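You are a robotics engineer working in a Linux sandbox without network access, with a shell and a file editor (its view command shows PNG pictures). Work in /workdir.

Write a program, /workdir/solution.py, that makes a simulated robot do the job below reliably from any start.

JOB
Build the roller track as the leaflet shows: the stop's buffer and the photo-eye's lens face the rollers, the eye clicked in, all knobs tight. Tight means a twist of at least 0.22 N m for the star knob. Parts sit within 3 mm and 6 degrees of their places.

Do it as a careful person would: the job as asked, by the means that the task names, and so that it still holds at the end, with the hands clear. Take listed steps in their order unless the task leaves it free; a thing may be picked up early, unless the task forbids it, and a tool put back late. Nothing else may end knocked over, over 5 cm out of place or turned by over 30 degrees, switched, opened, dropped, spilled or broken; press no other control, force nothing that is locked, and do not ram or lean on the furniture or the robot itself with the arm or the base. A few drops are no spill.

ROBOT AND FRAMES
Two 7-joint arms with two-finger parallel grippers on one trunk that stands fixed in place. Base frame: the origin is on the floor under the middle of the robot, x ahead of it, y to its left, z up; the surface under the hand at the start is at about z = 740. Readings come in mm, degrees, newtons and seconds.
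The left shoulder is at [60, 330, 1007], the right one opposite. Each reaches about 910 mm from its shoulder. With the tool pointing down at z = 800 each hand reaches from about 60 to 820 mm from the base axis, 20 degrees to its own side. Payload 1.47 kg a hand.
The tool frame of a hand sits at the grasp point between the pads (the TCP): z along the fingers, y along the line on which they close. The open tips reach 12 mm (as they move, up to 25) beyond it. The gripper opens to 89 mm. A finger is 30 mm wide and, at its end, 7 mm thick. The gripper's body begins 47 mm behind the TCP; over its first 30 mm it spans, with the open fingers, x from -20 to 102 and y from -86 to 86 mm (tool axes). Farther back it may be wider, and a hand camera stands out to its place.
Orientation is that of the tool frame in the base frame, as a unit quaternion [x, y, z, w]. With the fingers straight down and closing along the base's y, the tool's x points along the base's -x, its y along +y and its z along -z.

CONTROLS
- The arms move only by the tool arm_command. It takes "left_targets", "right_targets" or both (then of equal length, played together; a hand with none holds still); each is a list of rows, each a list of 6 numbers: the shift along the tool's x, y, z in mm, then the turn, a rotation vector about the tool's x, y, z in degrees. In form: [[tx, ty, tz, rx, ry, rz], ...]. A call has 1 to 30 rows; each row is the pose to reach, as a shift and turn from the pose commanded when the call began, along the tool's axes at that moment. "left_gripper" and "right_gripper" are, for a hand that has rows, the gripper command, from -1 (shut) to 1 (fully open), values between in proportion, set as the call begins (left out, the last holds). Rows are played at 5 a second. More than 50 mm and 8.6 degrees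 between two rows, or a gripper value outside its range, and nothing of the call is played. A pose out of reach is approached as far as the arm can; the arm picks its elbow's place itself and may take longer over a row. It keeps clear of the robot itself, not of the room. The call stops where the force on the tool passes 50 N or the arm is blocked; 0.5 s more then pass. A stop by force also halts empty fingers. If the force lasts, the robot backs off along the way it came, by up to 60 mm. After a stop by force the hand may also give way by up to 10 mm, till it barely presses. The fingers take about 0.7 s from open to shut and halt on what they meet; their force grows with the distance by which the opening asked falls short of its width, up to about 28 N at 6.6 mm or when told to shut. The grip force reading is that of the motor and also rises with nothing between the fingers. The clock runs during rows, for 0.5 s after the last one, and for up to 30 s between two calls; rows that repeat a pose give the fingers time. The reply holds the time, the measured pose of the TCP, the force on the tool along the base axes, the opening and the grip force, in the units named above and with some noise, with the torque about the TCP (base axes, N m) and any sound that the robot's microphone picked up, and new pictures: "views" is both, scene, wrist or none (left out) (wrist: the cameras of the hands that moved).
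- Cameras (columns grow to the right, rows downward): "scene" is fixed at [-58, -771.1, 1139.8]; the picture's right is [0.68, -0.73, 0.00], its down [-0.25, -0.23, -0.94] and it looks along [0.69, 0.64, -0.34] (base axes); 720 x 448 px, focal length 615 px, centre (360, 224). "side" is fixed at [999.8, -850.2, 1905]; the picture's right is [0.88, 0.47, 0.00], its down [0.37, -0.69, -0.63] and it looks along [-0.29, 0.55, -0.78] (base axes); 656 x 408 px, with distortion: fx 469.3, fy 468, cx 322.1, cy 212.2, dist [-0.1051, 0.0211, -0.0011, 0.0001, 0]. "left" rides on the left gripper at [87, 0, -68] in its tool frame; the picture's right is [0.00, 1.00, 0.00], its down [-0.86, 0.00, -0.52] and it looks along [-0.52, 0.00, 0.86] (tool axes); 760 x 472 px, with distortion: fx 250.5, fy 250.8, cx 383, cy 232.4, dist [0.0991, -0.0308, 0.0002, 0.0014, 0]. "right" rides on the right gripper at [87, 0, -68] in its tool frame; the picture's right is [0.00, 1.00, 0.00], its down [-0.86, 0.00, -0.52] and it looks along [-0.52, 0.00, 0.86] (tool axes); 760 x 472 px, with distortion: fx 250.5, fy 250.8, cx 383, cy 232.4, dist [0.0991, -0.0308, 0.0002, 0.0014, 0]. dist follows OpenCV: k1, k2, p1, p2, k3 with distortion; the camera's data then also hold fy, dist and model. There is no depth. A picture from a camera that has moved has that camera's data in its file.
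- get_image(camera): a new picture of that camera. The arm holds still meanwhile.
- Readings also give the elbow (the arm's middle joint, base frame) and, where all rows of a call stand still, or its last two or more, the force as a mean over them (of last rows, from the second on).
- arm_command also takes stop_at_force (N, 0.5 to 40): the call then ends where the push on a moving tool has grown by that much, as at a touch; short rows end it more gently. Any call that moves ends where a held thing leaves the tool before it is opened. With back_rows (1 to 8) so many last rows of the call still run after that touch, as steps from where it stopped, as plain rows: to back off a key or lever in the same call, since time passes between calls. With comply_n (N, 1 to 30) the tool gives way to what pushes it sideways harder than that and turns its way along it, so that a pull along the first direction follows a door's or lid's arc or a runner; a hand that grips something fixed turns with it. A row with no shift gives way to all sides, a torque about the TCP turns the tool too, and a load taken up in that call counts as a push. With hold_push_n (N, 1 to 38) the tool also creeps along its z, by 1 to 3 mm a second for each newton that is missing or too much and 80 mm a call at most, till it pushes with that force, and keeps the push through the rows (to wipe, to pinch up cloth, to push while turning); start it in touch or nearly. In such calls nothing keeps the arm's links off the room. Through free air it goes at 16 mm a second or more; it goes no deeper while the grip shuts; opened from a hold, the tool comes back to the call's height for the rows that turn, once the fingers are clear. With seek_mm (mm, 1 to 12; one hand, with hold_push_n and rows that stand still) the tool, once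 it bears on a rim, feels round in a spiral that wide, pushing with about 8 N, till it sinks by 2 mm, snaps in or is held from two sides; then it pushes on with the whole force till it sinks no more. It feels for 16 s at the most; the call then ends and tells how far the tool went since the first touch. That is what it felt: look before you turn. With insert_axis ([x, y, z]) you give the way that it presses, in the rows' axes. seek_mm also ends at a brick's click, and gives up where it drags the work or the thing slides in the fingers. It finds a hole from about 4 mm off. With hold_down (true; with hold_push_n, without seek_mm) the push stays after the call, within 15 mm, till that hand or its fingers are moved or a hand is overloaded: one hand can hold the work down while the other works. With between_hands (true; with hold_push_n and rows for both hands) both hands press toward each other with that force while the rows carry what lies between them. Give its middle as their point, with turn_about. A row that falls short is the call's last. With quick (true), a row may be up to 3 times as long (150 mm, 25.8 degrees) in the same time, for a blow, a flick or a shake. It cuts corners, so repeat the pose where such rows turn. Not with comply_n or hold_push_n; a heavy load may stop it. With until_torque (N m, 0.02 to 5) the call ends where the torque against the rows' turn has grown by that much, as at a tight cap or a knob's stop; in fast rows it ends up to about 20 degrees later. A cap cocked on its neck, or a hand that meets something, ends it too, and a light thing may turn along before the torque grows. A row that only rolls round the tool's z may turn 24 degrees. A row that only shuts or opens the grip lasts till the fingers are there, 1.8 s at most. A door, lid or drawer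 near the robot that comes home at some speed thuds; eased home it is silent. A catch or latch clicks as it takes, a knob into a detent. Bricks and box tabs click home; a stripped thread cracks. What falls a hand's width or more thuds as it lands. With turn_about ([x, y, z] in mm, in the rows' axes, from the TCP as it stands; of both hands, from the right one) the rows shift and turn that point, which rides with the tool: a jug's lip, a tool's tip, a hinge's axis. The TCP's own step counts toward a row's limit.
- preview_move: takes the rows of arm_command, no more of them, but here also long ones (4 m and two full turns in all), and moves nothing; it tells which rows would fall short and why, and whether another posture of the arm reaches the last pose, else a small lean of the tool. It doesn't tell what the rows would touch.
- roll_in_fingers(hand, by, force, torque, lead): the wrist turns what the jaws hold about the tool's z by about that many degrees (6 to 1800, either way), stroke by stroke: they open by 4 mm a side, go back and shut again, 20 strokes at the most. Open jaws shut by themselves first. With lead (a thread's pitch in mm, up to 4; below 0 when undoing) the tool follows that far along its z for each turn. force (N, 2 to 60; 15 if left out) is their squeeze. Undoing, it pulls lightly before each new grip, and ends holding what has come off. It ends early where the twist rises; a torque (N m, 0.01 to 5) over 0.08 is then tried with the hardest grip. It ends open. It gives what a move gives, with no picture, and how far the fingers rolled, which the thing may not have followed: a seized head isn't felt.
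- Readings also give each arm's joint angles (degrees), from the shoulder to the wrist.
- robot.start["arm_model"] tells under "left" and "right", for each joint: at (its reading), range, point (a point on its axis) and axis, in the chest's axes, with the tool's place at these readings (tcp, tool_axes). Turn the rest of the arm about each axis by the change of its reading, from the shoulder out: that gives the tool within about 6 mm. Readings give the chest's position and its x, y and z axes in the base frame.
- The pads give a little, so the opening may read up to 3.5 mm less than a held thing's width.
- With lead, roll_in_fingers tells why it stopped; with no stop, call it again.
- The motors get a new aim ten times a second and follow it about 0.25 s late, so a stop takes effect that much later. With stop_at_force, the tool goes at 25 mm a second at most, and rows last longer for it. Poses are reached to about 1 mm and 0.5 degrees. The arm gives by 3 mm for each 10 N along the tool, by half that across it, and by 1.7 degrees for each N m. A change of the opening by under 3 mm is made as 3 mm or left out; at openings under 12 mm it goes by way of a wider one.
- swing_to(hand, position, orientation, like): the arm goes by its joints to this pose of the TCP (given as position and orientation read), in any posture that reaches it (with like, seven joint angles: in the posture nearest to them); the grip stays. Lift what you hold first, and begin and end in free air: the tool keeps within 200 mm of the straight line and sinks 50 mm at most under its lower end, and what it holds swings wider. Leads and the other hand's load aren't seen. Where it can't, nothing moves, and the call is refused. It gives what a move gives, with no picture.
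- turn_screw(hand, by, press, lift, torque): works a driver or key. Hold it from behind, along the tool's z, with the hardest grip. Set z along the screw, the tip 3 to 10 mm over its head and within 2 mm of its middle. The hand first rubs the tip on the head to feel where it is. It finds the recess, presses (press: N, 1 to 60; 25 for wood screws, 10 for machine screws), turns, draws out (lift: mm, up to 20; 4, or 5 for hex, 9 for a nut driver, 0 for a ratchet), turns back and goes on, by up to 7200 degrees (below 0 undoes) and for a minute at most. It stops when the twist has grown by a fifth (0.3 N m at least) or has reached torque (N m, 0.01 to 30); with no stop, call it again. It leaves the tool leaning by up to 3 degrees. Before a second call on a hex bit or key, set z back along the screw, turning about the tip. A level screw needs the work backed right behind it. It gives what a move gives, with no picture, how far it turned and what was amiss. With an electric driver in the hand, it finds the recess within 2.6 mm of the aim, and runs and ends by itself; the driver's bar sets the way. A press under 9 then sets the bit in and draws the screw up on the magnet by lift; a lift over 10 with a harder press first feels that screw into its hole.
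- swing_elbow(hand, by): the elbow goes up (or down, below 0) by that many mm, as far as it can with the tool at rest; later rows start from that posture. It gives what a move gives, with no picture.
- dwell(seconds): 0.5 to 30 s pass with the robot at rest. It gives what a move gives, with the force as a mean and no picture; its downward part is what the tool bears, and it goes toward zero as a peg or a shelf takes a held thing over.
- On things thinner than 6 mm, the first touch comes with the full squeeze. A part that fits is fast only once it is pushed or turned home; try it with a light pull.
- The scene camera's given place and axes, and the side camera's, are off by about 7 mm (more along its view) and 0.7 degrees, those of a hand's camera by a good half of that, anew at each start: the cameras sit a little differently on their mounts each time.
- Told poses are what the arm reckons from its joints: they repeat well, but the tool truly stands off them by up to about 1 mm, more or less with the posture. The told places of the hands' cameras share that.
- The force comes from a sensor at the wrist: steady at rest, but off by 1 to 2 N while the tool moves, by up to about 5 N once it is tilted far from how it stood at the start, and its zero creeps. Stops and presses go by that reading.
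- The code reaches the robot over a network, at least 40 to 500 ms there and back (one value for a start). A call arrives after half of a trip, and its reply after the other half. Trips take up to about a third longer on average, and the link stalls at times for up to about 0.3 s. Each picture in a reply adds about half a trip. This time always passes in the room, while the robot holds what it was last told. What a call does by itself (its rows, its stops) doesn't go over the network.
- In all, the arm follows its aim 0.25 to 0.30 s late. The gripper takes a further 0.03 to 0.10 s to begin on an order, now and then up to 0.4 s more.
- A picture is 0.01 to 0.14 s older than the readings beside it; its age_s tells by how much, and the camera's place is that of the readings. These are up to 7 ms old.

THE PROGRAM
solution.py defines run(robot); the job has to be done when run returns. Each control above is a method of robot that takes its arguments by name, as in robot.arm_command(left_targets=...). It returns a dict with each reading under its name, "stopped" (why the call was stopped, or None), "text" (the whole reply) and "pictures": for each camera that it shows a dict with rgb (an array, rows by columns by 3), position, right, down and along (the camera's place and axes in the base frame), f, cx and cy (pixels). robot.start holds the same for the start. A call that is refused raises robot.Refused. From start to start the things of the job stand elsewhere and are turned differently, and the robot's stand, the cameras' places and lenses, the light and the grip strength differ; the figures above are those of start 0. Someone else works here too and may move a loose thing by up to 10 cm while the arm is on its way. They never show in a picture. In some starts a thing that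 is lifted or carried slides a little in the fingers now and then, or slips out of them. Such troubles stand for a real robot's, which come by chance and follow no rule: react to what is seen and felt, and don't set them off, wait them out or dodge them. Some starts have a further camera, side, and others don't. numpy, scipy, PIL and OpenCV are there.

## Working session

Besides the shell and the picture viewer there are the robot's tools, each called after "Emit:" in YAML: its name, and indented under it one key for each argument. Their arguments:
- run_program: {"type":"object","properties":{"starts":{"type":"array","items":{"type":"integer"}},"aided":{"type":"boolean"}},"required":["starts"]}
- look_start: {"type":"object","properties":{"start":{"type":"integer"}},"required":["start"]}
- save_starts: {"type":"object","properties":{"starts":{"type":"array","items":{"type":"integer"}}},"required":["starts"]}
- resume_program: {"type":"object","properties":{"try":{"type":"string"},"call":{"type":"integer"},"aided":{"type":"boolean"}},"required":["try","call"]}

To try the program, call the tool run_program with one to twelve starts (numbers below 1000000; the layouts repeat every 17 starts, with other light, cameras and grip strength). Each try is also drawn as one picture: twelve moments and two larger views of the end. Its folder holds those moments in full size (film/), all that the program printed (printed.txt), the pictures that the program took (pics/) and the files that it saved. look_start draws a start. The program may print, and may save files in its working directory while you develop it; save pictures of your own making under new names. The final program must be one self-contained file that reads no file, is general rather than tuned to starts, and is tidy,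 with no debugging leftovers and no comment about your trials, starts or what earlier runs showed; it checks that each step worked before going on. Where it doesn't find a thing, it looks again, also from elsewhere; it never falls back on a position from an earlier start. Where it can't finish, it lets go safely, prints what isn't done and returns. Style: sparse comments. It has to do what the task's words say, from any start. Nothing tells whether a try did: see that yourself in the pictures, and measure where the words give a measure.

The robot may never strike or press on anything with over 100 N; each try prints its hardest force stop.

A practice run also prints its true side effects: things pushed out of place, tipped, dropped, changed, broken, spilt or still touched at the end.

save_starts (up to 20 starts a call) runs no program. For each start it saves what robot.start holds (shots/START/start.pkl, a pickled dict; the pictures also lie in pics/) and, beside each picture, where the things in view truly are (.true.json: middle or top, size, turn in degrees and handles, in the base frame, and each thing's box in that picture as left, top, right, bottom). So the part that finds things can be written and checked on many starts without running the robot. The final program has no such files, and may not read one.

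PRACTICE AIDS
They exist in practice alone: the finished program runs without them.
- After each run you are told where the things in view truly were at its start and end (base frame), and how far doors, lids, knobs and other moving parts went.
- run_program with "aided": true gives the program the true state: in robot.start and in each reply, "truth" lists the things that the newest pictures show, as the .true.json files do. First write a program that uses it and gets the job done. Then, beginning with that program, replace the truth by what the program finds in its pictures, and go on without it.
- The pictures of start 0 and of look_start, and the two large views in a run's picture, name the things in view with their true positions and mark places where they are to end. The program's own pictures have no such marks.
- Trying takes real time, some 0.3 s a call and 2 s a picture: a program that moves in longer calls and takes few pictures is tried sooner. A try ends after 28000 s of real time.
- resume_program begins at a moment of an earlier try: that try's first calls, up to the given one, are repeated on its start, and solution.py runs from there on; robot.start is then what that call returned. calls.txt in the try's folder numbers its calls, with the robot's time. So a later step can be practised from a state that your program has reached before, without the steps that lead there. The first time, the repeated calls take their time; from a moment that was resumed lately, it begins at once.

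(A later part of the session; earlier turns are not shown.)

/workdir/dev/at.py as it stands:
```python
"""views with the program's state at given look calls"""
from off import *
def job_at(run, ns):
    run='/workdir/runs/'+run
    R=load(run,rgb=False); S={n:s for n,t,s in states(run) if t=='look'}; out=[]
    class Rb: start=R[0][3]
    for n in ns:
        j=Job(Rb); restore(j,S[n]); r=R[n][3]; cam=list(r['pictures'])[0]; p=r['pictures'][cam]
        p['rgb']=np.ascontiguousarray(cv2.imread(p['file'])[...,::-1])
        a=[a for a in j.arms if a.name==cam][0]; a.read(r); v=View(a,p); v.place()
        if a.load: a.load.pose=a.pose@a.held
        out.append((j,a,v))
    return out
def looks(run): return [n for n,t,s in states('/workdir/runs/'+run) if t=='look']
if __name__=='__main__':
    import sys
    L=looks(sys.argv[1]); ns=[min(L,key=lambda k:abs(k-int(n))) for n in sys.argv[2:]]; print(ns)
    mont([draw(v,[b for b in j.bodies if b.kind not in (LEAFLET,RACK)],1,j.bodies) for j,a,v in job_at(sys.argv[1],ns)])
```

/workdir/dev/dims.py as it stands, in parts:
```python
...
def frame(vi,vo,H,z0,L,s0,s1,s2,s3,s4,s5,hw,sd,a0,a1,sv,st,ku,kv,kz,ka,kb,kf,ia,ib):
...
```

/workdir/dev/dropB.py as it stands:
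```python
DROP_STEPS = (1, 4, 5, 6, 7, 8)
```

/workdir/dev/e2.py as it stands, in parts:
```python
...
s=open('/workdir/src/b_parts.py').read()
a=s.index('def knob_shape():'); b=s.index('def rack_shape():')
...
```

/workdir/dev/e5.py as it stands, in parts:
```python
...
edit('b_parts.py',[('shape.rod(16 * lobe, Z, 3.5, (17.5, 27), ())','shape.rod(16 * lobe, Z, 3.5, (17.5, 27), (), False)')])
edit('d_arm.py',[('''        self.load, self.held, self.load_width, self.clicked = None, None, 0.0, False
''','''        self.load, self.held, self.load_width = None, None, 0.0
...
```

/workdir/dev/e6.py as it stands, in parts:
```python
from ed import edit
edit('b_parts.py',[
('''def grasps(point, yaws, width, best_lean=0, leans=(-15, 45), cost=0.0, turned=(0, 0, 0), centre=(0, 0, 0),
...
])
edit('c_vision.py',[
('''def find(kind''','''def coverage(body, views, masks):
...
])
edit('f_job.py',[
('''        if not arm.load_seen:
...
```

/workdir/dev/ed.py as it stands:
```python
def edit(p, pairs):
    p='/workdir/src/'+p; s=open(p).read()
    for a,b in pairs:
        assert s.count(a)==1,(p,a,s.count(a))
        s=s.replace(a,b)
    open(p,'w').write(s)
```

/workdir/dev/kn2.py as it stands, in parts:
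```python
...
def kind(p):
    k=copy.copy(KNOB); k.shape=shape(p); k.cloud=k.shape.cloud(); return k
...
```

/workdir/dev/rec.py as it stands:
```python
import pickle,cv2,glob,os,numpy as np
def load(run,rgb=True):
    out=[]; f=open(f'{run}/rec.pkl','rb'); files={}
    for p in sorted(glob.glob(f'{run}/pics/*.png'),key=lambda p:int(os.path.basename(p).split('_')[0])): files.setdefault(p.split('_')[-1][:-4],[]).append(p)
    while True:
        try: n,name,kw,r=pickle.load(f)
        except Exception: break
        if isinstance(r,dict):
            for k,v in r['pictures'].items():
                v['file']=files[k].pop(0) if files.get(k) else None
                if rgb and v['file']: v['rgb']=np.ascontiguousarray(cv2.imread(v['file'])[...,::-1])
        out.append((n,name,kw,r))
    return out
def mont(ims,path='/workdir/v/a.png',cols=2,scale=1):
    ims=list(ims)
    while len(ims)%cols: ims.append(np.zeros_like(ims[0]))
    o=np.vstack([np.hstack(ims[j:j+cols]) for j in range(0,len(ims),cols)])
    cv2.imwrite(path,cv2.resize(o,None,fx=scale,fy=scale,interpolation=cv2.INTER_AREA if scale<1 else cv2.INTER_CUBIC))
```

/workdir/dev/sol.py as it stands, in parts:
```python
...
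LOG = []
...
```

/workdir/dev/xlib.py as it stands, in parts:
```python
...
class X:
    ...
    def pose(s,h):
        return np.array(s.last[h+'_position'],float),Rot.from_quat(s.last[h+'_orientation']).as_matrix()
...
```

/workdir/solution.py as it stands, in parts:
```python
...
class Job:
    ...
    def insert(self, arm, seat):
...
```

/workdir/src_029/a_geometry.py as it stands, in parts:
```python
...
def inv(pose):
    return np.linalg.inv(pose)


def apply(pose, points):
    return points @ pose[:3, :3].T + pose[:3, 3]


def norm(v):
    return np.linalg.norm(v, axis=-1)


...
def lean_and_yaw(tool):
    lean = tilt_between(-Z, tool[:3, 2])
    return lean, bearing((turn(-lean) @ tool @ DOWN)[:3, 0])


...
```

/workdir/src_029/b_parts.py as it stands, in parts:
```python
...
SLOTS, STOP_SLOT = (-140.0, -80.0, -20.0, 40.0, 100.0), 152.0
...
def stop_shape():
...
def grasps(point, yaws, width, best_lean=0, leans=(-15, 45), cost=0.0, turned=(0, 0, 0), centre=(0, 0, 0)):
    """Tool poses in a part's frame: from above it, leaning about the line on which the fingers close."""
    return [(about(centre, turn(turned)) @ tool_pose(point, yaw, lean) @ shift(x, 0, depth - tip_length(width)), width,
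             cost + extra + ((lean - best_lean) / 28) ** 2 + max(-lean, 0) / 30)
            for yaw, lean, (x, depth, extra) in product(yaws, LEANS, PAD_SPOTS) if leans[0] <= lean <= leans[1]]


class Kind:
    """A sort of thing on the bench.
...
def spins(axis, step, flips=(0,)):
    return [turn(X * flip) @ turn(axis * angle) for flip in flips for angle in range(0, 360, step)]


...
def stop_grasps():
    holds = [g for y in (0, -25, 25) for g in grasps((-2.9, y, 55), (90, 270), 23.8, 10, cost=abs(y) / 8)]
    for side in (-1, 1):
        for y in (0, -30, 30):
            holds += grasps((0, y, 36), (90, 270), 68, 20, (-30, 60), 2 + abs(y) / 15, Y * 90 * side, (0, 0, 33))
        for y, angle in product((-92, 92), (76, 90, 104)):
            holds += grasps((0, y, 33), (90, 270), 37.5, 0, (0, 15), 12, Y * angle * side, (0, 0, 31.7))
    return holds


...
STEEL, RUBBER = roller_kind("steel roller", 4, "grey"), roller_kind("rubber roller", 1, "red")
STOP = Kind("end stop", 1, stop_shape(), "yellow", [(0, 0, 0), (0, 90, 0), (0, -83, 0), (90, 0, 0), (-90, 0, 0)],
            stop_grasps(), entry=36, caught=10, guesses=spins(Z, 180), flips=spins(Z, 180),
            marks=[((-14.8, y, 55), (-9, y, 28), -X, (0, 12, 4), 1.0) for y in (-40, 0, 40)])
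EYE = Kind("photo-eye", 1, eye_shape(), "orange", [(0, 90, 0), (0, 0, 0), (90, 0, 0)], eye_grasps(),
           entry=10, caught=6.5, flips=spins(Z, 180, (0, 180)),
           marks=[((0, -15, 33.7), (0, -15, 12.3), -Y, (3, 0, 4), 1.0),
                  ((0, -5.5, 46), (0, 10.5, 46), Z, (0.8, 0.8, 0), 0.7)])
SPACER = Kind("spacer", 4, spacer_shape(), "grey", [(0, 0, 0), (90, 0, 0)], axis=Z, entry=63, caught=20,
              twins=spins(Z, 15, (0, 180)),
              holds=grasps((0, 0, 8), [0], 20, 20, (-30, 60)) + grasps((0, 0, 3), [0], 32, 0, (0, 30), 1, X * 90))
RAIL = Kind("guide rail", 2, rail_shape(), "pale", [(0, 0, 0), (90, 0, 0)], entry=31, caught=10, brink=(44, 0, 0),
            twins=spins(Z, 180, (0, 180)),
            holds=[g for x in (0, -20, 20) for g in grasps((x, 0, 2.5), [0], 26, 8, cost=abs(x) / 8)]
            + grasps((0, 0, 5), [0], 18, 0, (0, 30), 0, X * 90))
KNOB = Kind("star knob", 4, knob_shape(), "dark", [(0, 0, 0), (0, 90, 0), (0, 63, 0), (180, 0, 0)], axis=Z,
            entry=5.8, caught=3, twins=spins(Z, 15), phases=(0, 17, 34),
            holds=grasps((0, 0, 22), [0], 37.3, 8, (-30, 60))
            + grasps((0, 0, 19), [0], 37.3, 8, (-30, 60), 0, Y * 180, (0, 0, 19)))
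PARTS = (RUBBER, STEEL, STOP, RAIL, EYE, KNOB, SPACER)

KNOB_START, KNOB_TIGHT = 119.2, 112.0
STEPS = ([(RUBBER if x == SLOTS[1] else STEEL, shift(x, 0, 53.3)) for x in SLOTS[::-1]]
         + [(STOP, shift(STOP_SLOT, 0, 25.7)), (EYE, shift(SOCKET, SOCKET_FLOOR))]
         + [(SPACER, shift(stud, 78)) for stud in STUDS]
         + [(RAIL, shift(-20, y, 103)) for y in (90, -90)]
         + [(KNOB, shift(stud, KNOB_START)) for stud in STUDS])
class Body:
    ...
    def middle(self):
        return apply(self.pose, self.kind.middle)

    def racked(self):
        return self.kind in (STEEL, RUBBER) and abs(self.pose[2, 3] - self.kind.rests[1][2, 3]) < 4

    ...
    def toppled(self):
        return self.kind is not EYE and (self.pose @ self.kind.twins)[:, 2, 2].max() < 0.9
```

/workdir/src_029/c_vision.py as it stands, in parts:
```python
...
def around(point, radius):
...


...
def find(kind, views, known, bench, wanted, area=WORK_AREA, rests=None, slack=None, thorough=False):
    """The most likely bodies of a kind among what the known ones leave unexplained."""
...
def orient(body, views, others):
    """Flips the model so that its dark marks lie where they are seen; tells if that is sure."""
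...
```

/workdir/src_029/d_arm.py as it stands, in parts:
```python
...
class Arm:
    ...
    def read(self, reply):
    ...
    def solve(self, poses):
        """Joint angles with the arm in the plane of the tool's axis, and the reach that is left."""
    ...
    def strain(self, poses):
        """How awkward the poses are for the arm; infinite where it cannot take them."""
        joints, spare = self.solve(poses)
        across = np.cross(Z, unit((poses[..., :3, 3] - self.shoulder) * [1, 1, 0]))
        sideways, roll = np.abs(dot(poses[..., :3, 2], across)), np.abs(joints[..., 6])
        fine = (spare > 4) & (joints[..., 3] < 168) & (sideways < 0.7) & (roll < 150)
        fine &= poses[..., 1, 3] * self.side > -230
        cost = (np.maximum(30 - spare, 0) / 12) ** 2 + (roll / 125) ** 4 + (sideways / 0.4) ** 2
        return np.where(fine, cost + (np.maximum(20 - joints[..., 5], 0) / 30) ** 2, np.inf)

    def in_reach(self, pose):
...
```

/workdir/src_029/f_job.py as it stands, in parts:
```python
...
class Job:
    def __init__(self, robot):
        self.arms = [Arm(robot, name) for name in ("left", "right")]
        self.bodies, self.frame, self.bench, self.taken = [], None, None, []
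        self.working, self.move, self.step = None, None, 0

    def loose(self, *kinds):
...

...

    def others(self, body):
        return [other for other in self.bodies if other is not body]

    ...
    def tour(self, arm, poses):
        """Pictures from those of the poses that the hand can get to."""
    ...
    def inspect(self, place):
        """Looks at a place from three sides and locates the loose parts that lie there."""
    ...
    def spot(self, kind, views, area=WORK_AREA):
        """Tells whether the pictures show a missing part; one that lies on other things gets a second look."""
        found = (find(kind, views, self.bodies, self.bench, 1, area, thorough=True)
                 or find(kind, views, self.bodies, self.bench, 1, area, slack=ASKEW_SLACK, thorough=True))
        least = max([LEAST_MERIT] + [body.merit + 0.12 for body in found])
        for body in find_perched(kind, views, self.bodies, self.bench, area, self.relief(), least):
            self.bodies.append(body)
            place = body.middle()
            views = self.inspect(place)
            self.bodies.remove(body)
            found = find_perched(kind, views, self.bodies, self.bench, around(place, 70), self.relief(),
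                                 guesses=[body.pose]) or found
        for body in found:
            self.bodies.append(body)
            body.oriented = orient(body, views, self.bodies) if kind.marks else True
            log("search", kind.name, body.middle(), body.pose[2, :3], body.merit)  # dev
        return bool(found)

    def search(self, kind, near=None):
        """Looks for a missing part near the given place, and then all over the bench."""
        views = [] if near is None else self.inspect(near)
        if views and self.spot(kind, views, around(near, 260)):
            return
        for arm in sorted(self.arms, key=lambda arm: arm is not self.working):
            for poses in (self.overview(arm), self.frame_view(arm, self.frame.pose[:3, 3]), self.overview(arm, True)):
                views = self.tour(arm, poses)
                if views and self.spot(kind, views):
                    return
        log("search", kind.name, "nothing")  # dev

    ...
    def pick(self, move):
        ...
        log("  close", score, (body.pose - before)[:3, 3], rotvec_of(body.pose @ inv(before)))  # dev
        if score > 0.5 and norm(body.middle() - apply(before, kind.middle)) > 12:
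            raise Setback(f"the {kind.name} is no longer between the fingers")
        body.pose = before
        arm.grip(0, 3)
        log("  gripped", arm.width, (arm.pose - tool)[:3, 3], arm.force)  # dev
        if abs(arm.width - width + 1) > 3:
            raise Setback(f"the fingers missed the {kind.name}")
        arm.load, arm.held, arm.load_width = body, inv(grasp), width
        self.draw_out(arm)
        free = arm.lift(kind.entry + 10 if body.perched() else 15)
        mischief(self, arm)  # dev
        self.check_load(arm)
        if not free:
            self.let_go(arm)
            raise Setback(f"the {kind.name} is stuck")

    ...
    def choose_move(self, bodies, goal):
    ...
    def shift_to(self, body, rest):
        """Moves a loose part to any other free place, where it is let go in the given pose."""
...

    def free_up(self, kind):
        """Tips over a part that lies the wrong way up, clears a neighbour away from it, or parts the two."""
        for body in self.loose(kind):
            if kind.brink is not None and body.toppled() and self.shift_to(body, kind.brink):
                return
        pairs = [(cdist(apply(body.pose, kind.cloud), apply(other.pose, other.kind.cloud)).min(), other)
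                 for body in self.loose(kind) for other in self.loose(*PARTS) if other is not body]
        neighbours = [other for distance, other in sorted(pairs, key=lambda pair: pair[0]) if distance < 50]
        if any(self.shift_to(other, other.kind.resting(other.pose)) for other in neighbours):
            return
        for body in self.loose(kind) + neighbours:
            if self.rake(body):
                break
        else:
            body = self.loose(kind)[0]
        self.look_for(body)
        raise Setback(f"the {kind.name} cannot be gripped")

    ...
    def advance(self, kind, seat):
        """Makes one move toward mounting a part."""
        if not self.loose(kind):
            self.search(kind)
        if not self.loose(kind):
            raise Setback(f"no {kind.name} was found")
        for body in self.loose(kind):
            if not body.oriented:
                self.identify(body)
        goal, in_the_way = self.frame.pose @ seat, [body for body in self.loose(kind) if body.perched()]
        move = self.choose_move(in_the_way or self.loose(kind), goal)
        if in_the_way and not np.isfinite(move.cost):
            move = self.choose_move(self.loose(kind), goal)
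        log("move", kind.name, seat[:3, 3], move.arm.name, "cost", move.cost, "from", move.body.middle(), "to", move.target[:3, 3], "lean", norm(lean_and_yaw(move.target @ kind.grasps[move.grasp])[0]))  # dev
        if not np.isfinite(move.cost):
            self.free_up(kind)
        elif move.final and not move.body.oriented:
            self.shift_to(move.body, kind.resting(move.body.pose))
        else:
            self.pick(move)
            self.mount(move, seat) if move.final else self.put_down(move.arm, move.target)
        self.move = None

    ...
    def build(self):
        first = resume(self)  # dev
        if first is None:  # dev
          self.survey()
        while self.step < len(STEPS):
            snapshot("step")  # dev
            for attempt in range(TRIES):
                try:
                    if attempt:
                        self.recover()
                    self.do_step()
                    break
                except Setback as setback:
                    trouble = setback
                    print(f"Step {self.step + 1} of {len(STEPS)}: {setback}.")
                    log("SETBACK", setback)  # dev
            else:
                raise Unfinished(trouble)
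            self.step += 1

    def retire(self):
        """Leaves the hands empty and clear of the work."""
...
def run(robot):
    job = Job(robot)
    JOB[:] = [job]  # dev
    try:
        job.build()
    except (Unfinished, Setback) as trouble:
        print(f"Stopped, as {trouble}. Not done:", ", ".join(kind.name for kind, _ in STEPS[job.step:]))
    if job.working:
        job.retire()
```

```bash
cd /workdir/dev; cat > p7.py <<'E'
from off import *
import re
rows=[];ok=[]
for d in sorted(glob.glob('/workdir/runs/0[12]*_start*')):
    if not os.path.exists(d+'/rec.pkl') or d.split('/')[-1]<'014': continue
    R=load(d,False)
    class Rb: start=R[0][3]
    arms={n:Arm(Rb,n) for n in('left','right')}
    for n,name,kw,r in R[1:]:
        if name!='arm_command' or not isinstance(r,dict): continue
        h='left' if 'left_targets' in kw else 'right'; a=arms[h]; a.read(r)
        j=a.solve(a.pose)[0]; st=r['stopped'] or ''
        if 'blocked' in st: print(d[-13:],n,h,a.pose[:3,3].round(),'lean %.0f'%norm(lean_and_yaw(a.pose)[0]),'model',j.round(),'real',a.joints.round(),re.search(r'blocked[^;]*',st)[0][:50])
        ok.append((j[3],a.joints[3],'blocked' in st))
ok=np.array(ok)
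for lo in range(140,175,3):
    m=(ok[:,0]>=lo)&(ok[:,0]<lo+3); print(lo,m.sum(),ok[m,2].sum())
E
python3 p7.py
```

```text
029_start2033 613 right [ 417. -127.  898.] lean 52 model [ 49. -11.   0. 167.   0.  -6.  63.] real [-29. -46.  87. 166.  33.  -5.  39.] blocked (arm near the robot's body)
029_start2033 618 right [ 416. -127.  898.] lean 52 model [ 49. -11.   0. 167.   0.  -6.  63.] real [-29. -45.  87. 166.  32.  -6.  38.] blocked (arm near the robot's body)
029_start2033 623 right [ 415. -131.  902.] lean 52 model [ 49. -12.   0. 167.   0.  -4.  62.] real [-27. -46.  84. 166.  32.  -3.  38.] blocked (arm near the robot's body)
029_start2033 639 right [ 414. -131.  904.] lean 51 model [ 49. -13.   0. 168.   0.  -4.  61.] real [-26. -45.  83. 166.  32.  -4.  38.] blocked (arm near the robot's body)
140 810 0.0
143 1278 0.0
146 1140 0.0
149 510 0.0
152 1389 0.0
155 680 0.0
158 347 0.0
161 414 0.0
164 240 0.0
167 192 4.0
170 54 0.0
173 12 0.0
```

```bash
cd /workdir; python3 - <<'E'
import sys; sys.path.insert(0,'/workdir/dev')
from ed import edit
edit('d_arm.py',[('''        return np.where(fine, cost + (np.maximum(20 - joints[..., 5], 0) / 30) ** 2, np.inf)
''','''        cost += (np.maximum(joints[..., 3] - 156, 0) / 5) ** 2 + (np.maximum(20 - joints[..., 5], 0) / 30) ** 2
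        return np.where(fine, cost, np.inf)
''')])
E
echo 'DROP_STEPS = (1, 4, 5, 6, 7)' > dev/dropB.py
python3 dev/build.py dev dev/mis3.py dev/dropB.py; python3 -c "import ast;ast.parse(open('solution.py').read())"
```

```text
(no output)
```

Emit:
run_program:
  starts: [2032,2034,2040,2041]

```text
start 2032: the program ran to its end; ended at 1269 s after 469 calls; force stops 0; side effects: none; picture: runs/030_start2032/film.png
truly, at the start (base frame, mm): track frame middle [524.0, 120.0, 802.0], turned -89.0 degrees; steel roller middle [471.0, 473.0, 770.0], turned 1.0 degrees; rubber roller middle [668.0, 516.0, 759.0], turned 160.0 degrees; steel roller middle [351.0, 472.0, 770.0], turned 1.0 degrees; steel roller middle [531.0, 474.0, 770.0], turned 1.0 degrees; steel roller middle [411.0, 473.0, 770.0], turned 1.0 degrees; end stop middle [330.0, 198.0, 773.0], turned 15.0 degrees; guide rail middle [453.0, -127.0, 749.0], turned 8.0 degrees; spacer middle [383.0, -271.0, 756.0], turned -165.0 degrees; spacer middle [547.0, -403.0, 756.0], turned -113.0 degrees; guide rail middle [462.0, -210.0, 749.0], turned -9.0 degrees; spacer middle [732.0, -406.0, 756.0], turned -148.0 degrees; spacer middle [327.0, -322.0, 756.0], turned 19.0 degrees; photo-eye middle [576.0, -285.0, 750.0], turned -8.0 degrees; star knob middle [404.0, -332.0, 755.0], turned -158.0 degrees; star knob middle [472.0, -316.0, 755.0], turned 101.0 degrees
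truly, at the end (base frame, mm): track frame middle [524.0, 120.0, 802.0], turned -89.0 degrees; steel roller middle [501.0, 80.0, 793.0], turned -89.0 degrees; rubber roller middle [498.0, 199.0, 793.0], turned 91.0 degrees; steel roller middle [498.0, 259.0, 793.0], turned -89.0 degrees; steel roller middle [502.0, 19.0, 793.0], turned -89.0 degrees; steel roller middle [501.0, 140.0, 793.0], turned -89.0 degrees; end stop middle [504.0, -30.0, 799.0], turned -89.0 degrees; guide rail middle [452.0, -134.0, 749.0], turned 9.0 degrees; spacer middle [589.0, 231.0, 818.0], turned -59.0 degrees; spacer middle [569.0, 52.0, 779.0], turned -105.0 degrees; guide rail middle [462.0, -210.0, 749.0], turned -9.0 degrees; spacer middle [718.0, -352.0, 756.0], turned -155.0 degrees; spacer middle [327.0, -322.0, 756.0], turned 19.0 degrees; photo-eye middle [630.0, 4.0, 813.0], turned -89.0 degrees; star knob middle [404.0, -332.0, 755.0], turned -158.0 degrees; star knob middle [472.0, -316.0, 755.0], turned 101.0 degrees
1 the steel roller slipped out
4 the steel roller slipped out
4 the steel roller has slid too far in the fingers
5 the end stop slipped out
5 the end stop was not where it had been
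5 the end stop cannot be gripped
7 the spacer is no longer between the fingers
7 the spacer slipped out

start 2034: the program ran to its end; ended at 693 s after 277 calls; force stops 0; side effects: none; picture: runs/030_start2034/film.png
truly, at the start (base frame, mm): track frame middle [609.0, 79.0, 802.0], turned -91.0 degrees; steel roller middle [555.0, 385.0, 770.0], turned 4.0 degrees; rubber roller middle [806.0, 440.0, 759.0], turned 165.0 degrees; steel roller middle [436.0, 377.0, 770.0], turned 4.0 degrees; steel roller middle [615.0, 389.0, 770.0], turned 4.0 degrees; steel roller middle [496.0, 381.0, 770.0], turned 4.0 degrees; end stop middle [453.0, 120.0, 773.0], turned 179.0 degrees; guide rail middle [534.0, -166.0, 749.0], turned 176.0 degrees; spacer middle [634.0, -412.0, 756.0], turned -161.0 degrees; spacer middle [456.0, -371.0, 756.0], turned -98.0 degrees; guide rail middle [570.0, -249.0, 749.0], turned 0.0 degrees; spacer middle [843.0, -233.0, 756.0], turned 141.0 degrees; spacer middle [411.0, -300.0, 756.0], turned -102.0 degrees; photo-eye middle [720.0, -145.0, 750.0], turned 86.0 degrees; star knob middle [731.0, -427.0, 755.0], turned -1.0 degrees; star knob middle [572.0, -325.0, 755.0], turned 80.0 degrees
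truly, at the end (base frame, mm): track frame middle [609.0, 78.0, 802.0], turned -91.0 degrees; steel roller middle [587.0, 99.0, 793.0], turned -91.0 degrees; rubber roller middle [587.0, 159.0, 793.0], turned -91.0 degrees; steel roller middle [585.0, 39.0, 793.0], turned -91.0 degrees; steel roller middle [584.0, -21.0, 793.0], turned -91.0 degrees; steel roller middle [589.0, 219.0, 793.0], turned 89.0 degrees; end stop middle [560.0, -107.0, 773.0], turned 86.0 degrees; guide rail middle [534.0, -166.0, 749.0], turned 176.0 degrees; spacer middle [634.0, -412.0, 756.0], turned -161.0 degrees; spacer middle [456.0, -371.0, 756.0], turned -98.0 degrees; guide rail middle [570.0, -249.0, 749.0], turned 0.0 degrees; spacer middle [843.0, -233.0, 756.0], turned 141.0 degrees; spacer middle [411.0, -300.0, 756.0], turned -102.0 degrees; photo-eye middle [720.0, -145.0, 750.0], turned 86.0 degrees; star knob middle [731.0, -427.0, 755.0], turned -1.0 degrees; star knob middle [572.0, -325.0, 755.0], turned 80.0 degrees
1 the steel roller slipped out
4 the steel roller slipped out
4 the steel roller slipped out
5 the end stop slipped out
5 the fingers missed the end stop
5 the fingers missed the end stop
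5 the fingers missed the end stop
GAVE UP 5

start 2040: the program ran to its end; ended at 1008 s after 420 calls; force stops 0; side effects: none; picture: runs/030_start2040/film.png
truly, at the start (base frame, mm): track frame middle [562.0, 77.0, 802.0], turned -91.0 degrees; steel roller middle [599.0, 388.0, 770.0], turned 8.0 degrees; rubber roller middle [799.0, 453.0, 759.0], turned -150.0 degrees; steel roller middle [480.0, 372.0, 770.0], turned 8.0 degrees; steel roller middle [658.0, 396.0, 770.0], turned 8.0 degrees; steel roller middle [539.0, 380.0, 770.0], turned 8.0 degrees; end stop middle [340.0, -146.0, 773.0], turned 178.0 degrees; guide rail middle [570.0, -495.0, 749.0], turned -3.0 degrees; spacer middle [508.0, -150.0, 756.0], turned -97.0 degrees; spacer middle [396.0, -112.0, 756.0], turned -71.0 degrees; guide rail middle [617.0, -232.0, 749.0], turned 180.0 degrees; spacer middle [589.0, -436.0, 756.0], turned 98.0 degrees; spacer middle [655.0, -326.0, 756.0], turned 77.0 degrees; photo-eye middle [689.0, -164.0, 750.0], turned -47.0 degrees; star knob middle [561.0, -134.0, 755.0], turned 72.0 degrees; star knob middle [597.0, -304.0, 755.0], turned 97.0 degrees
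truly, at the end (base frame, mm): track frame middle [562.0, 77.0, 802.0], turned -91.0 degrees; steel roller middle [539.0, 37.0, 793.0], turned 89.0 degrees; rubber roller middle [539.0, 157.0, 793.0], turned -90.0 degrees; steel roller middle [541.0, 217.0, 793.0], turned 89.0 degrees; steel roller middle [538.0, -22.0, 793.0], turned 89.0 degrees; steel roller middle [540.0, 97.0, 793.0], turned -91.0 degrees; end stop middle [538.0, -72.0, 799.0], turned -91.0 degrees; guide rail middle [570.0, -495.0, 749.0], turned -3.0 degrees; spacer middle [507.0, -195.0, 756.0], turned -108.0 degrees; spacer middle [540.0, 70.0, 750.0], turned -27.0 degrees; guide rail middle [616.0, -238.0, 749.0], turned 176.0 degrees; spacer middle [589.0, -436.0, 756.0], turned 98.0 degrees; spacer middle [631.0, 186.0, 818.0], turned 150.0 degrees; photo-eye middle [666.0, -42.0, 813.0], turned -91.0 degrees; star knob middle [562.0, -38.0, 758.0], turned 42.0 degrees; star knob middle [597.0, -304.0, 755.0], turned 97.0 degrees
1 the steel roller slipped out
4 the steel roller slipped out
5 the end stop slipped out
5 the star knob was not where it had been
6 the photo-eye slipped out
7 the spacer slipped out

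start 2041: the program ran to its end; ended at 1079 s after 399 calls; force stops 0; side effects: track eye on the floor; picture: runs/030_start2041/film.png
truly, at the start (base frame, mm): track frame middle [564.0, 64.0, 802.0], turned -87.0 degrees; steel roller middle [550.0, 411.0, 770.0], turned -11.0 degrees; rubber roller middle [748.0, 419.0, 762.0], turned -68.0 degrees; steel roller middle [432.0, 434.0, 770.0], turned -11.0 degrees; steel roller middle [609.0, 400.0, 770.0], turned -11.0 degrees; steel roller middle [491.0, 423.0, 770.0], turned -11.0 degrees; end stop middle [385.0, 101.0, 773.0], turned 9.0 degrees; guide rail middle [500.0, -164.0, 749.0], turned 3.0 degrees; spacer middle [685.0, -315.0, 756.0], turned 62.0 degrees; spacer middle [696.0, -200.0, 756.0], turned -4.0 degrees; guide rail middle [519.0, -251.0, 749.0], turned 13.0 degrees; spacer middle [343.0, -243.0, 756.0], turned 59.0 degrees; spacer middle [428.0, -408.0, 756.0], turned 118.0 degrees; photo-eye middle [422.0, -336.0, 750.0], turned 7.0 degrees; star knob middle [426.0, -468.0, 755.0], turned 91.0 degrees; star knob middle [624.0, -359.0, 755.0], turned 81.0 degrees
truly, at the end (base frame, mm): track frame middle [564.0, 64.0, 802.0], turned -87.0 degrees; steel roller middle [535.0, 202.0, 793.0], turned 93.0 degrees; rubber roller middle [537.0, 142.0, 793.0], turned -87.0 degrees; steel roller middle [545.0, -37.0, 793.0], turned -87.0 degrees; steel roller middle [541.0, 83.0, 793.0], turned -88.0 degrees; steel roller middle [543.0, 22.0, 793.0], turned -87.0 degrees; end stop middle [548.0, -86.0, 799.0], turned -87.0 degrees; guide rail middle [444.0, -202.0, 749.0], turned 3.0 degrees; spacer middle [685.0, -315.0, 756.0], turned 62.0 degrees; spacer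 middle [696.0, -200.0, 756.0], turned -4.0 degrees; guide rail middle [519.0, -251.0, 749.0], turned 13.0 degrees; spacer middle [343.0, -243.0, 756.0], turned 59.0 degrees; spacer middle [428.0, -408.0, 756.0], turned 118.0 degrees; photo-eye middle [61.0, -497.0, 10.0], turned 92.0 degrees; star knob middle [426.0, -468.0, 755.0], turned 91.0 degrees; star knob middle [624.0, -359.0, 755.0], turned 81.0 degrees
1 the steel roller slipped out
4 the steel roller slipped out
5 the guide rail slipped out
5 the fingers met something
5 the end stop slipped out
6 the photo-eye slipped out
6 no photo-eye was found
GAVE UP 6
```

```bash
cd /workdir; dev/lv 030_start2034 185 290 | head -70; echo; dev/lv 030_start2040 140 260 | head -80
```

```text
185 seen steel roller 0.78 [0.66 0.34 0.02] [0.01 0.01 0.04]
188 close 0.80 [-0.08 -0.51 0.02] [-0.01 -0.01 -0.05]
189 gripped 37.40 [-0.39 0.39 0. ] [-0.2 0.31 0.38]
192 load 0.85 [ 0.21 -0.08 0.19] [-0.05 0.42 0.33]
194 lowered (0, 0, 0) left 0.75 of 24 [0.47 0.28 0.75] [-0.1 -0.2 -1.9] [-0.02 -0.08 -0.17]
197 verify steel roller 0.93 [ 0.54 -0.02 0.36] [0.1 0. 0.13]
202 move end stop [152. 0. 25.7] left cost 9.30 from [452.73 120.17 773.04] to [582.44 -72.96 765.7 ] lean 0.00
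205 seen end stop 0.92 [-0.51 -0.45 0. ] [ 0. -0. -0.02]
208 close 0.88 [-0.06 -0.09 0.01] [ 0.01 -0. -0.03]
209 gripped 24.20 [ 0.33 -0.1 0.24] [-0.3 0.27 0.09]
211 MISCHIEF end stop [128.21 -14.96 183.08] [567.79 -51.42 889.87]
214 SETBACK the end stop slipped out
226 inspected guide rail [ 533.55 -165.58 749.11] [-0.41 -0.21 0.02]
226 on top end stop [ 559.64 -109.58 773.2 ] [0. 0. 1.] 1.11 0.88
226 search end stop [ 559.52 -109.57 773. ] [ 0. -0. 1.] 1.12
231 move end stop [152. 0. 25.7] right cost 7.37 from [ 558.93 -109.41 773.01] to [582.44 -72.96 765.7 ] lean 8.00
234 seen end stop 0.69 [1.1 0.37 0.02] [-0. -0. 0.37]
237 close 0.65 [-0.15 -0.06 0.03] [ 0. -0.01 0.01]
238 gripped 17.90 [-0.15 -0.02 0.3 ] [ 0.52 -0.76 0.38]
238 SETBACK the fingers missed the end stop
246 inspected guide rail [ 570.22 -248.83 749.28] [ 0.11 -0.2 0.02]
246 inspected guide rail [ 533.79 -165.62 749.12] [ 0.24 -0.04 0.01]
246 inspected photo-eye [ 721.02 -145.46 750.08] [ 0.66 -0.19 -0.01]
246 inspected end stop [ 560.12 -106.34 773.02] [ 0.08 2.69 -0. ]
246 move end stop [152. 0. 25.7] left cost 7.41 from [ 560.12 -106.34 773.02] to [582.44 -72.96 765.7 ] lean 8.00
249 seen end stop 0.78 [ 0.03 -0.52 0.01] [-0. -0. -0.02]
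252 close 0.72 [0.1 0.01 0.01] [-0. -0. -0.02]
253 gripped 17.90 [0.43 0.01 0.4 ] [-0.08 0.64 0.19]
253 SETBACK the fingers missed the end stop
265 inspected guide rail [ 570.28 -248.93 749.28] [ 0.06 -0.1 -0. ]
265 inspected guide rail [ 533.86 -165.66 749.13] [ 0.08 -0.04 0.01]
265 inspected end stop [ 560.5 -104.06 773.03] [0.35 2.81 0. ]
265 move end stop [152. 0. 25.7] right cost 8.43 from [ 560.5 -104.06 773.03] to [582.44 -72.96 765.7 ] lean 0.00
267 seen end stop 0.64 [ 0.13 -0.09 0.02] [-0. 0. -0.06]
270 close 0.53 [-0.05 0.07 0.02] [ 0. -0. -0.]
271 gripped 17.90 [-0.43 -0.34 -0.27] [ 0.03 -2.04 0.53]
271 SETBACK the fingers missed the end stop
271 GAVE UP 5
277 end cpu 168.40 rss 290

147 on top steel roller [532.18 245.03 774.44] [ 0.36 -0.21 0.91] 1.11 0.77
154 inspected steel roller [531.87 245.04 774.44] [-0.31 0. -0. ]
154 on top steel roller [532.06 244.97 774.16] [-0.4 0.21 0.89] 1.13 0.78
154 search steel roller [532.06 244.97 774.16] [-0.4 0.21 0.89] 1.13
154 move steel roller [-140. 0. 53.3] left cost 10.88 from [532.06 244.97 774.16] to [540.86 216.9 793.3 ] lean 10.00
157 seen steel roller 0.80 [-0.49 -0.2 0.02] [ 0.04 -0.01 -0.21]
160 close 0.86 [-0.35 -0.18 0.05] [ 0.01 0.01 -0.03]
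161 gripped 37.60 [-0.06 0.4 -0.04] [-0.28 0.37 0.38]
164 load 0.88 [-0.25 -0.15 0.52] [-0. -0.14 0.1 ]
166 load 0.86 [ 0.07 -0.04 0.29] [-0. 0.17 -0.09]
168 lowered (0, 0, 0) left 0.66 of 24 [0.26 0.37 0.66] [-0.4 -0.3 -2.3] [ 0.03 -0.07 0.01]
171 verify steel roller 0.86 [ 0.62 -0.37 0.32] [ 0.17 -0. -0.08]
171 move end stop [152. 0. 25.7] left cost 7.41 from [ 340.44 -145.89 773.02] to [537.53 -74.92 765.7 ] lean 8.00
173 seen end stop 0.91 [-0.4 -0.21 0.01] [ 0.01 -0. -0.11]
176 close 0.89 [-0.07 -0.02 0.01] [ 0. -0. -0.02]
177 gripped 24.00 [-0.08 -0.49 0.9 ] [-0.28 -0.16 0.31]
179 MISCHIEF end stop [168.31 -51.1 149.9 ] [484.6 -92.61 857.21]
182 SETBACK the end stop slipped out
193 inspected guide rail [ 617.49 -232.69 749.48] [ 0.13 -0.27 0.05]
193 inspected star knob [ 562.39 -133.77 754.8 ] [0. 0. 0.]
193 inspected star knob [ 425.97 -226.21 754.8 ] [-0.27 -0.25 0. ]
193 inspected spacer [ 507.14 -195.95 756. ] [ -1.25 -45.4 -0.02]
193 inspected spacer [ 394.28 -104.96 756. ] [-1.56 7.77 -0. ]
193 on top end stop [ 497.62 -118.82 752.66] [ 1. -0. -0.01] 0.84 0.38
193 search end stop [ 497.5 -119.05 751.9 ] [-1. 0. 0.] 1.06
193 aside star knob [np.float64(11.38163946147705), np.float64(inf)] 25.46 [ 444.21 -330. 740. ]
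195 seen star knob 0.28 [0. 0. 0.] [-0. 0. 0.]
202 inspected guide rail [ 617.28 -232.56 749.54] [-0.21 0.13 0.06]
202 inspected photo-eye [ 690.14 -164.58 750.02] [ 0.27 0.25 -0.01]
202 inspected spacer [ 507.19 -195.62 756. ] [0.06 0.33 0. ]
202 inspected end stop [ 497.64 -119.33 751.91] [ 0.14 -0.28 0.01]
202 on top star knob [ 534.29 -138.26 772.43] [-0.39 -0.92 0.05] 0.29 -0.13
202 search star knob [561.88 -39.2 755.57] [-0.89 -0.02 0.45] 0.75
202 SETBACK the star knob was not where it had been
204 move end stop [152. 0. 25.7] right cost 45.73 from [ 497.64 -119.33 751.91] to [ 715. -372. 749.] lean 8.00
207 seen end stop 0.70 [-0.21 0.9 0.01] [-0. 0.01 0.11]
210 close 0.63 [-0.14 -0.94 0.02] [-0. 0.02 -0.08]
211 gripped 66.00 [-0.2 -0.35 -0.09] [ 0.28 -0.12 0.46]
215 load 0.62 [-0.06 -0.12 0.13] [-0.06 -0.5 0.14]
217 put down [ 0.17 -0.4 0.17] [ 0.1 0.1 -1.1]
226 inspected guide rail [ 569.76 -494.95 749.24] [-0.31 0.16 0.04]
226 inspected star knob [ 598.23 -304.03 754.86] [-0.08 0.15 -0. ]
226 inspected spacer [ 589.08 -435.78 756.18] [-0.13 0.36 0. ]
226 inspected spacer [ 655.74 -325.94 756.27] [ 0.06 0.46 -0.01]
226 inspected end stop [ 715.54 -405.31 751.91] [0.44 0.04 0.01]
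226 move end stop [152. 0. 25.7] right cost 25.23 from [ 715.54 -405.31 751.91] to [ 359.61 -293.72 840. ] lean 60.00
228 seen end stop 0.71 [-0.29 0.29 0.01] [-0. 0. 0.13]
231 close 0.62 [-0.19 -0.76 -0.02] [-0. 0. -0.08]
232 gripped 66.00 [-0.21 -0.07 0.17] [ 0.16 -0.02 0.72]
235 load 0.63 [-0.29 -0.1 -0.27] [-0. -0.57 -0.05]
237 put down [-0.31 -0.21 -0.06] [ 0.4 -0.6 0. ]
246 inspected guide rail [ 617.56 -232.11 749.54] [0.29 0.44 0. ]
246 inspected star knob [ 426.06 -226.79 754.8 ] [ 0.08 -0.58 -0. ]
246 inspected end stop [ 384.93 -314.95 840.04] [0.22 0.29 0.04]
246 move end stop [152. 0. 25.7] right cost 10.97 from [ 384.93 -314.95 840.04] to [537.53 -74.92 765.7 ] lean 30.00
249 seen end stop 0.93 [-0.14 0.06 0. ] [ 0.02 -0.02 -0.67]
252 close 0.90 [-0.33 0.64 0.02] [-0.01 0.01 -0.14]
253 gripped 24.00 [ 0.51 -0.12 -0.32] [ 0. -0.55 0.15]
256 load 0.91 [-0.21 -0.21 -0.15] [ 0.01 -0.07 0.28]
258 load 0.90 [-0.06 -0.02 -0.08] [0.02 0.02 0.06]
260 lowered (0, 0, 0) left 0.46 of 36 [-0.46 0.21 0.46] [0.6 0.9 1. ] [ 0.11 0.04 -0.06]
```

```bash
cd /workdir/dev; python3 at.py 030_start2034 222 224 226 234
```

```text
[223, 223, 226, 234]
```

View /workdir/v/a.png

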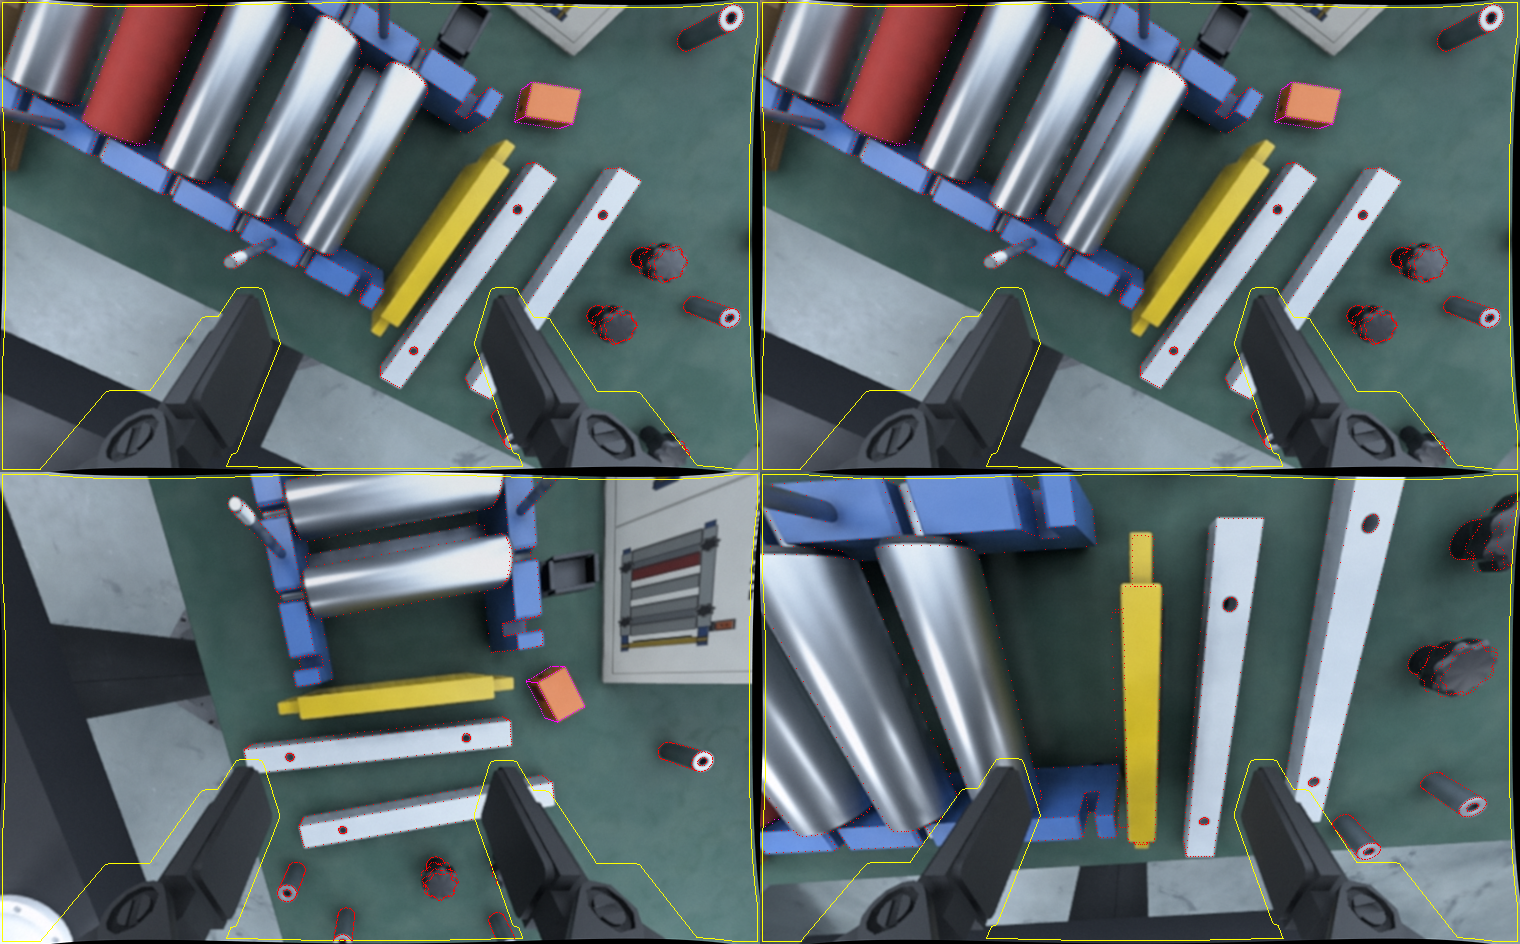

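```bash
cd /workdir; python3 - <<'E'
import sys; sys.path.insert(0,'/workdir/dev')
from ed import edit
edit('b_parts.py',[('''    holds = [g for y in (0, -25, 25) for g in grasps((-2.9, y, 55), (90, 270), 23.8, 10, cost=abs(y) / 8)]
''','''    holds = [g for y in (0, -25, 25) for g in grasps((-2.9, y, 55), (90, 270), 23.8, 10, cost=abs(y) / 8)]
    holds += grasps((0, 0, 50), (90, 270), 18, 30, (0, 60), 3, X * 180, (0, 0, 33))
'''),
('''STOP = Kind("end stop", 1, stop_shape(), "yellow", [(0, 0, 0), (0, 90, 0), (0, -83, 0), (90, 0, 0), (-90, 0, 0)],
            stop_grasps(), entry=36, caught=10, guesses=spins(Z, 180), flips=spins(Z, 180),
''','''STOP = Kind("end stop", 1, stop_shape(), "yellow",
            [(0, 0, 0), (0, 90, 0), (0, -83, 0), (90, 0, 0), (-90, 0, 0), (180, 0, 0)],
            stop_grasps(), entry=36, caught=10, guesses=spins(Z, 180), flips=spins(Z, 180),
''')])
edit('f_job.py',[('''        self.working, self.move, self.step = None, None, 0
''','''        self.working, self.move, self.step, self.lost_near = None, None, 0, {}
'''),
('''    def others(self, body):
''','''    def empty_seats(self):
        return sorted(set(range(len(STEPS))) - {body.step for body in self.bodies})

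    def others(self, body):
'''),
('''        found = (find(kind, views, self.bodies, self.bench, 1, area, thorough=True)
''','''        if not views:
            return False
        found = (find(kind, views, self.bodies, self.bench, 1, area, thorough=True)
'''),
('''        views = [] if near is None else self.inspect(near)
        if views and self.spot(kind, views, around(near, 260)):
            return
''','''        if near is not None and self.spot(kind, self.inspect(near), around(near, 260)):
            return
'''),
('''                views = self.tour(arm, poses)
                if views and self.spot(kind, views):
                    return
''','''                if self.spot(kind, self.tour(arm, poses)):
                    return
        self.lost_near.setdefault(kind, near)
'''),
('''        arm.load, arm.held, arm.load_width = body, inv(grasp), width
''','''        arm.load, arm.held, arm.load_width = body, inv(grasp), width
        body.step = body.seat = None
'''),
('''    def free_up(self, kind):
        """Tips over a part that lies the wrong way up, clears a neighbour away from it, or parts the two."""
        for body in self.loose(kind):
            if kind.brink is not None and body.toppled() and self.shift_to(body, kind.brink):
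                return
''','''    def uncover(self, kind, place, margin=0):
        """Takes out the nearest roller if a small part may have fallen between the rollers there."""
        x, y, _ = apply(inv(self.frame.pose), place)
        if kind not in (EYE, SPACER) or abs(x) > STOP_SLOT + margin or abs(y) > 80 + margin:
            return False
        gaps = {body: abs(body.seat[0, 3] - x) for body in self.bodies if body.kind in ROLLERS and body.seat is not None}
        return any(self.shift_to(body, body.kind.rests[0]) for body in sorted(gaps, key=gaps.get) if gaps[body] < 130)

    def find_missing(self, kind):
        place = self.lost_near.get(kind)
        while place is not None and self.uncover(kind, place, 60):
            if self.spot(kind, self.inspect(place), around(place, 180)):
                return
        self.search(kind)

    def free_up(self, kind):
        """Tips over a part that lies the wrong way up, clears a neighbour away from it, or parts the two."""
        for body in self.loose(kind):
            if kind.brink is not None and body.toppled() and self.shift_to(body, kind.brink):
                return
            if self.uncover(kind, body.middle()):
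                return
'''),
('''        if not self.loose(kind):
            self.search(kind)
''','''        if not self.loose(kind):
            self.find_missing(kind)
'''),
('''            self.step += 1

''','''            self.step = min(self.empty_seats(), default=len(STEPS))

'''),
('''        print(f"Stopped, as {trouble}. Not done:", ", ".join(kind.name for kind, _ in STEPS[job.step:]))
''','''        left = sorted({job.step, *job.empty_seats()})
        print(f"Stopped, as {trouble}. Not done:", ", ".join(STEPS[step][0].name for step in left))
''')])
import re
for f in ('b_parts','c_vision','e_plan','f_job'):
    p=f'/workdir/src/{f}.py'; s=open(p).read(); s=s.replace('in (STEEL, RUBBER)','in ROLLERS'); open(p,'w').write(s)
edit('b_parts.py',[('''PARTS = (RUBBER, STEEL, STOP, RAIL, EYE, KNOB, SPACER)
''','''ROLLERS = (RUBBER, STEEL)
PARTS = (*ROLLERS, STOP, RAIL, EYE, KNOB, SPACER)
''')])
E
grep -n "ROLLERS" src/*.py | cut -c1-140
python3 dev/build.py lib; cd dev; cat > p8.py <<'E'
from at import *
import time
L=[]; 
J=job_at('030_start2034',[n for n in looks('030_start2034') if 215<=n<=226]); j=J[-1][0]; V=[v for _,_,v in J]
for v in V: v.place(10)
j.bodies=[b for b in j.bodies if b.kind is not STOP]
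LOG.append(print)
f=find(STOP,V,j.bodies,j.bench,1,around(np.array([567,-51,0.]),260),thorough=True); b=f[0]; print(b.middle(),b.pose[:3,:3],b.merit)
j.bodies.append(b); print(orient(b,V,j.bodies), b.pose[:3,:3])
LOG.clear()
for k in range(4):
    t=time.time(); m=j.choose_move([b],j.frame.pose@STEPS[5][1]); T=b.pose@m.source@STOP.grasps[m.grasp]
    print(m.cost,m.final,m.arm.name,m.target[:3,3],m.target[2,:3],STOP.widths[m.grasp],norm(lean_and_yaw(T)[0]),norm(lean_and_yaw(m.target@STOP.grasps[m.grasp])[0]),time.time()-t)
    if m.final or not np.isfinite(m.cost): break
    b.pose=m.target
E
python3 p8.py
```

```text
src/b_parts.py:310:ROLLERS = (RUBBER, STEEL)
src/b_parts.py:311:PARTS = (*ROLLERS, STOP, RAIL, EYE, KNOB, SPACER)
src/b_parts.py:333:        return self.kind in ROLLERS and abs(self.pose[2, 3] - self.kind.rests[1][2, 3]) < 4
src/c_vision.py:271:    return [8, 8, 3, 1.5, 1.5, 8] if kind in ROLLERS else [8, 8, 0.2, 0.1, 0.1, 10]
src/e_plan.py:29:    stepped = body.kind in ROLLERS and body.seat is not None
src/f_job.py:174:                usual = kind.rests[:2 if kind in ROLLERS else 1]
src/f_job.py:651:        gaps = {body: abs(body.seat[0, 3] - x) for body in self.bodies if body.kind in ROLLERS and body.seat is not None}
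   ? end stop [ 559.52 -109.57  773.  ] up 1.00 hunch 0.88 fit 0.67
   ? end stop [ 533.   -131.09  751.9 ] up 0.00 hunch 0.22 fit 0.22
   ? end stop [ 584.93 -134.56  751.9 ] up 0.00 hunch 0.21 fit 0.21
   ? end stop [ 593.41 -109.92  751.9 ] up 0.00 hunch -0.04 fit 0.17
   ? end stop [ 536.89 -106.44  751.9 ] up 0.00 hunch 0.05 fit 0.17
   ? end stop [ 577.24 -136.67  750.17] up 0.12 hunch 0.23 fit 0.31
   ? end stop [ 532.54 -129.71  750.17] up 0.12 hunch 0.21 fit 0.22
   ? end stop [ 555.66 -116.21  750.17] up 0.12 hunch 0.13 fit 0.16
   ? end stop [573.18 -10.97 750.17] up 0.12 hunch -0.10 fit 0.38
   ? end stop [ 621.96 -117.33  840.  ] up -0.00 hunch -0.47 fit 0.17
   ? end stop [ 496.24 -109.49  840.  ] up 0.00 hunch -0.52 fit 0.14
   ? end stop [ 583.22 -111.67  840.01] up 0.00 hunch -0.15 fit 0.22
   ? end stop [ 565.47 -108.26  840.  ] up 0.00 hunch -0.19 fit 0.23
   ? end stop [ 623.86 -117.31  840.  ] up 0.00 hunch -0.51 fit 0.18
   ? end stop [ 493.15 -107.45  840.  ] up -0.00 hunch -0.54 fit 0.13
   ? end stop [ 547.55 -106.88  840.  ] up 0.00 hunch -0.20 fit 0.22
   ? end stop [571.73  51.25 840.01] up 0.00 hunch -0.14 fit 0.18
   ? end stop [ 559.17 -115.14  773.  ] up -1.00 hunch 0.91 fit 0.86
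   ? end stop [ 555.04 -165.13  773.  ] up -1.00 hunch -0.43 fit 0.21
   ? end stop [ 545.27 -228.85  773.01] up -1.00 hunch -0.44 fit 0.18
   ? end stop [ 467.16 -158.72  773.  ] up -1.00 hunch -0.49 fit 0.18
[ 559.17 -115.14  773.  ] [[ 0.08  1.   -0.  ]
 [ 1.   -0.08  0.  ]
 [ 0.   -0.   -1.  ]] 1.3174191678581797
  support end stop [0. 0.] [ 0. -0.  0.]
False [[ 0.08  1.   -0.  ]
 [ 1.   -0.08  0.  ]
 [ 0.   -0.   -1.  ]]
23.69065689951548 False left [ 397.  -107.9  840. ] [ 0. -1.  0.] 18.0 29.997691072245985 60.00000000000001 1.989495038986206
9.751488996593476 True right [582.44 -72.96 765.7 ] [0. 0. 1.] 23.8 59.99999999999999 29.999999999999996 0.025262117385864258
```

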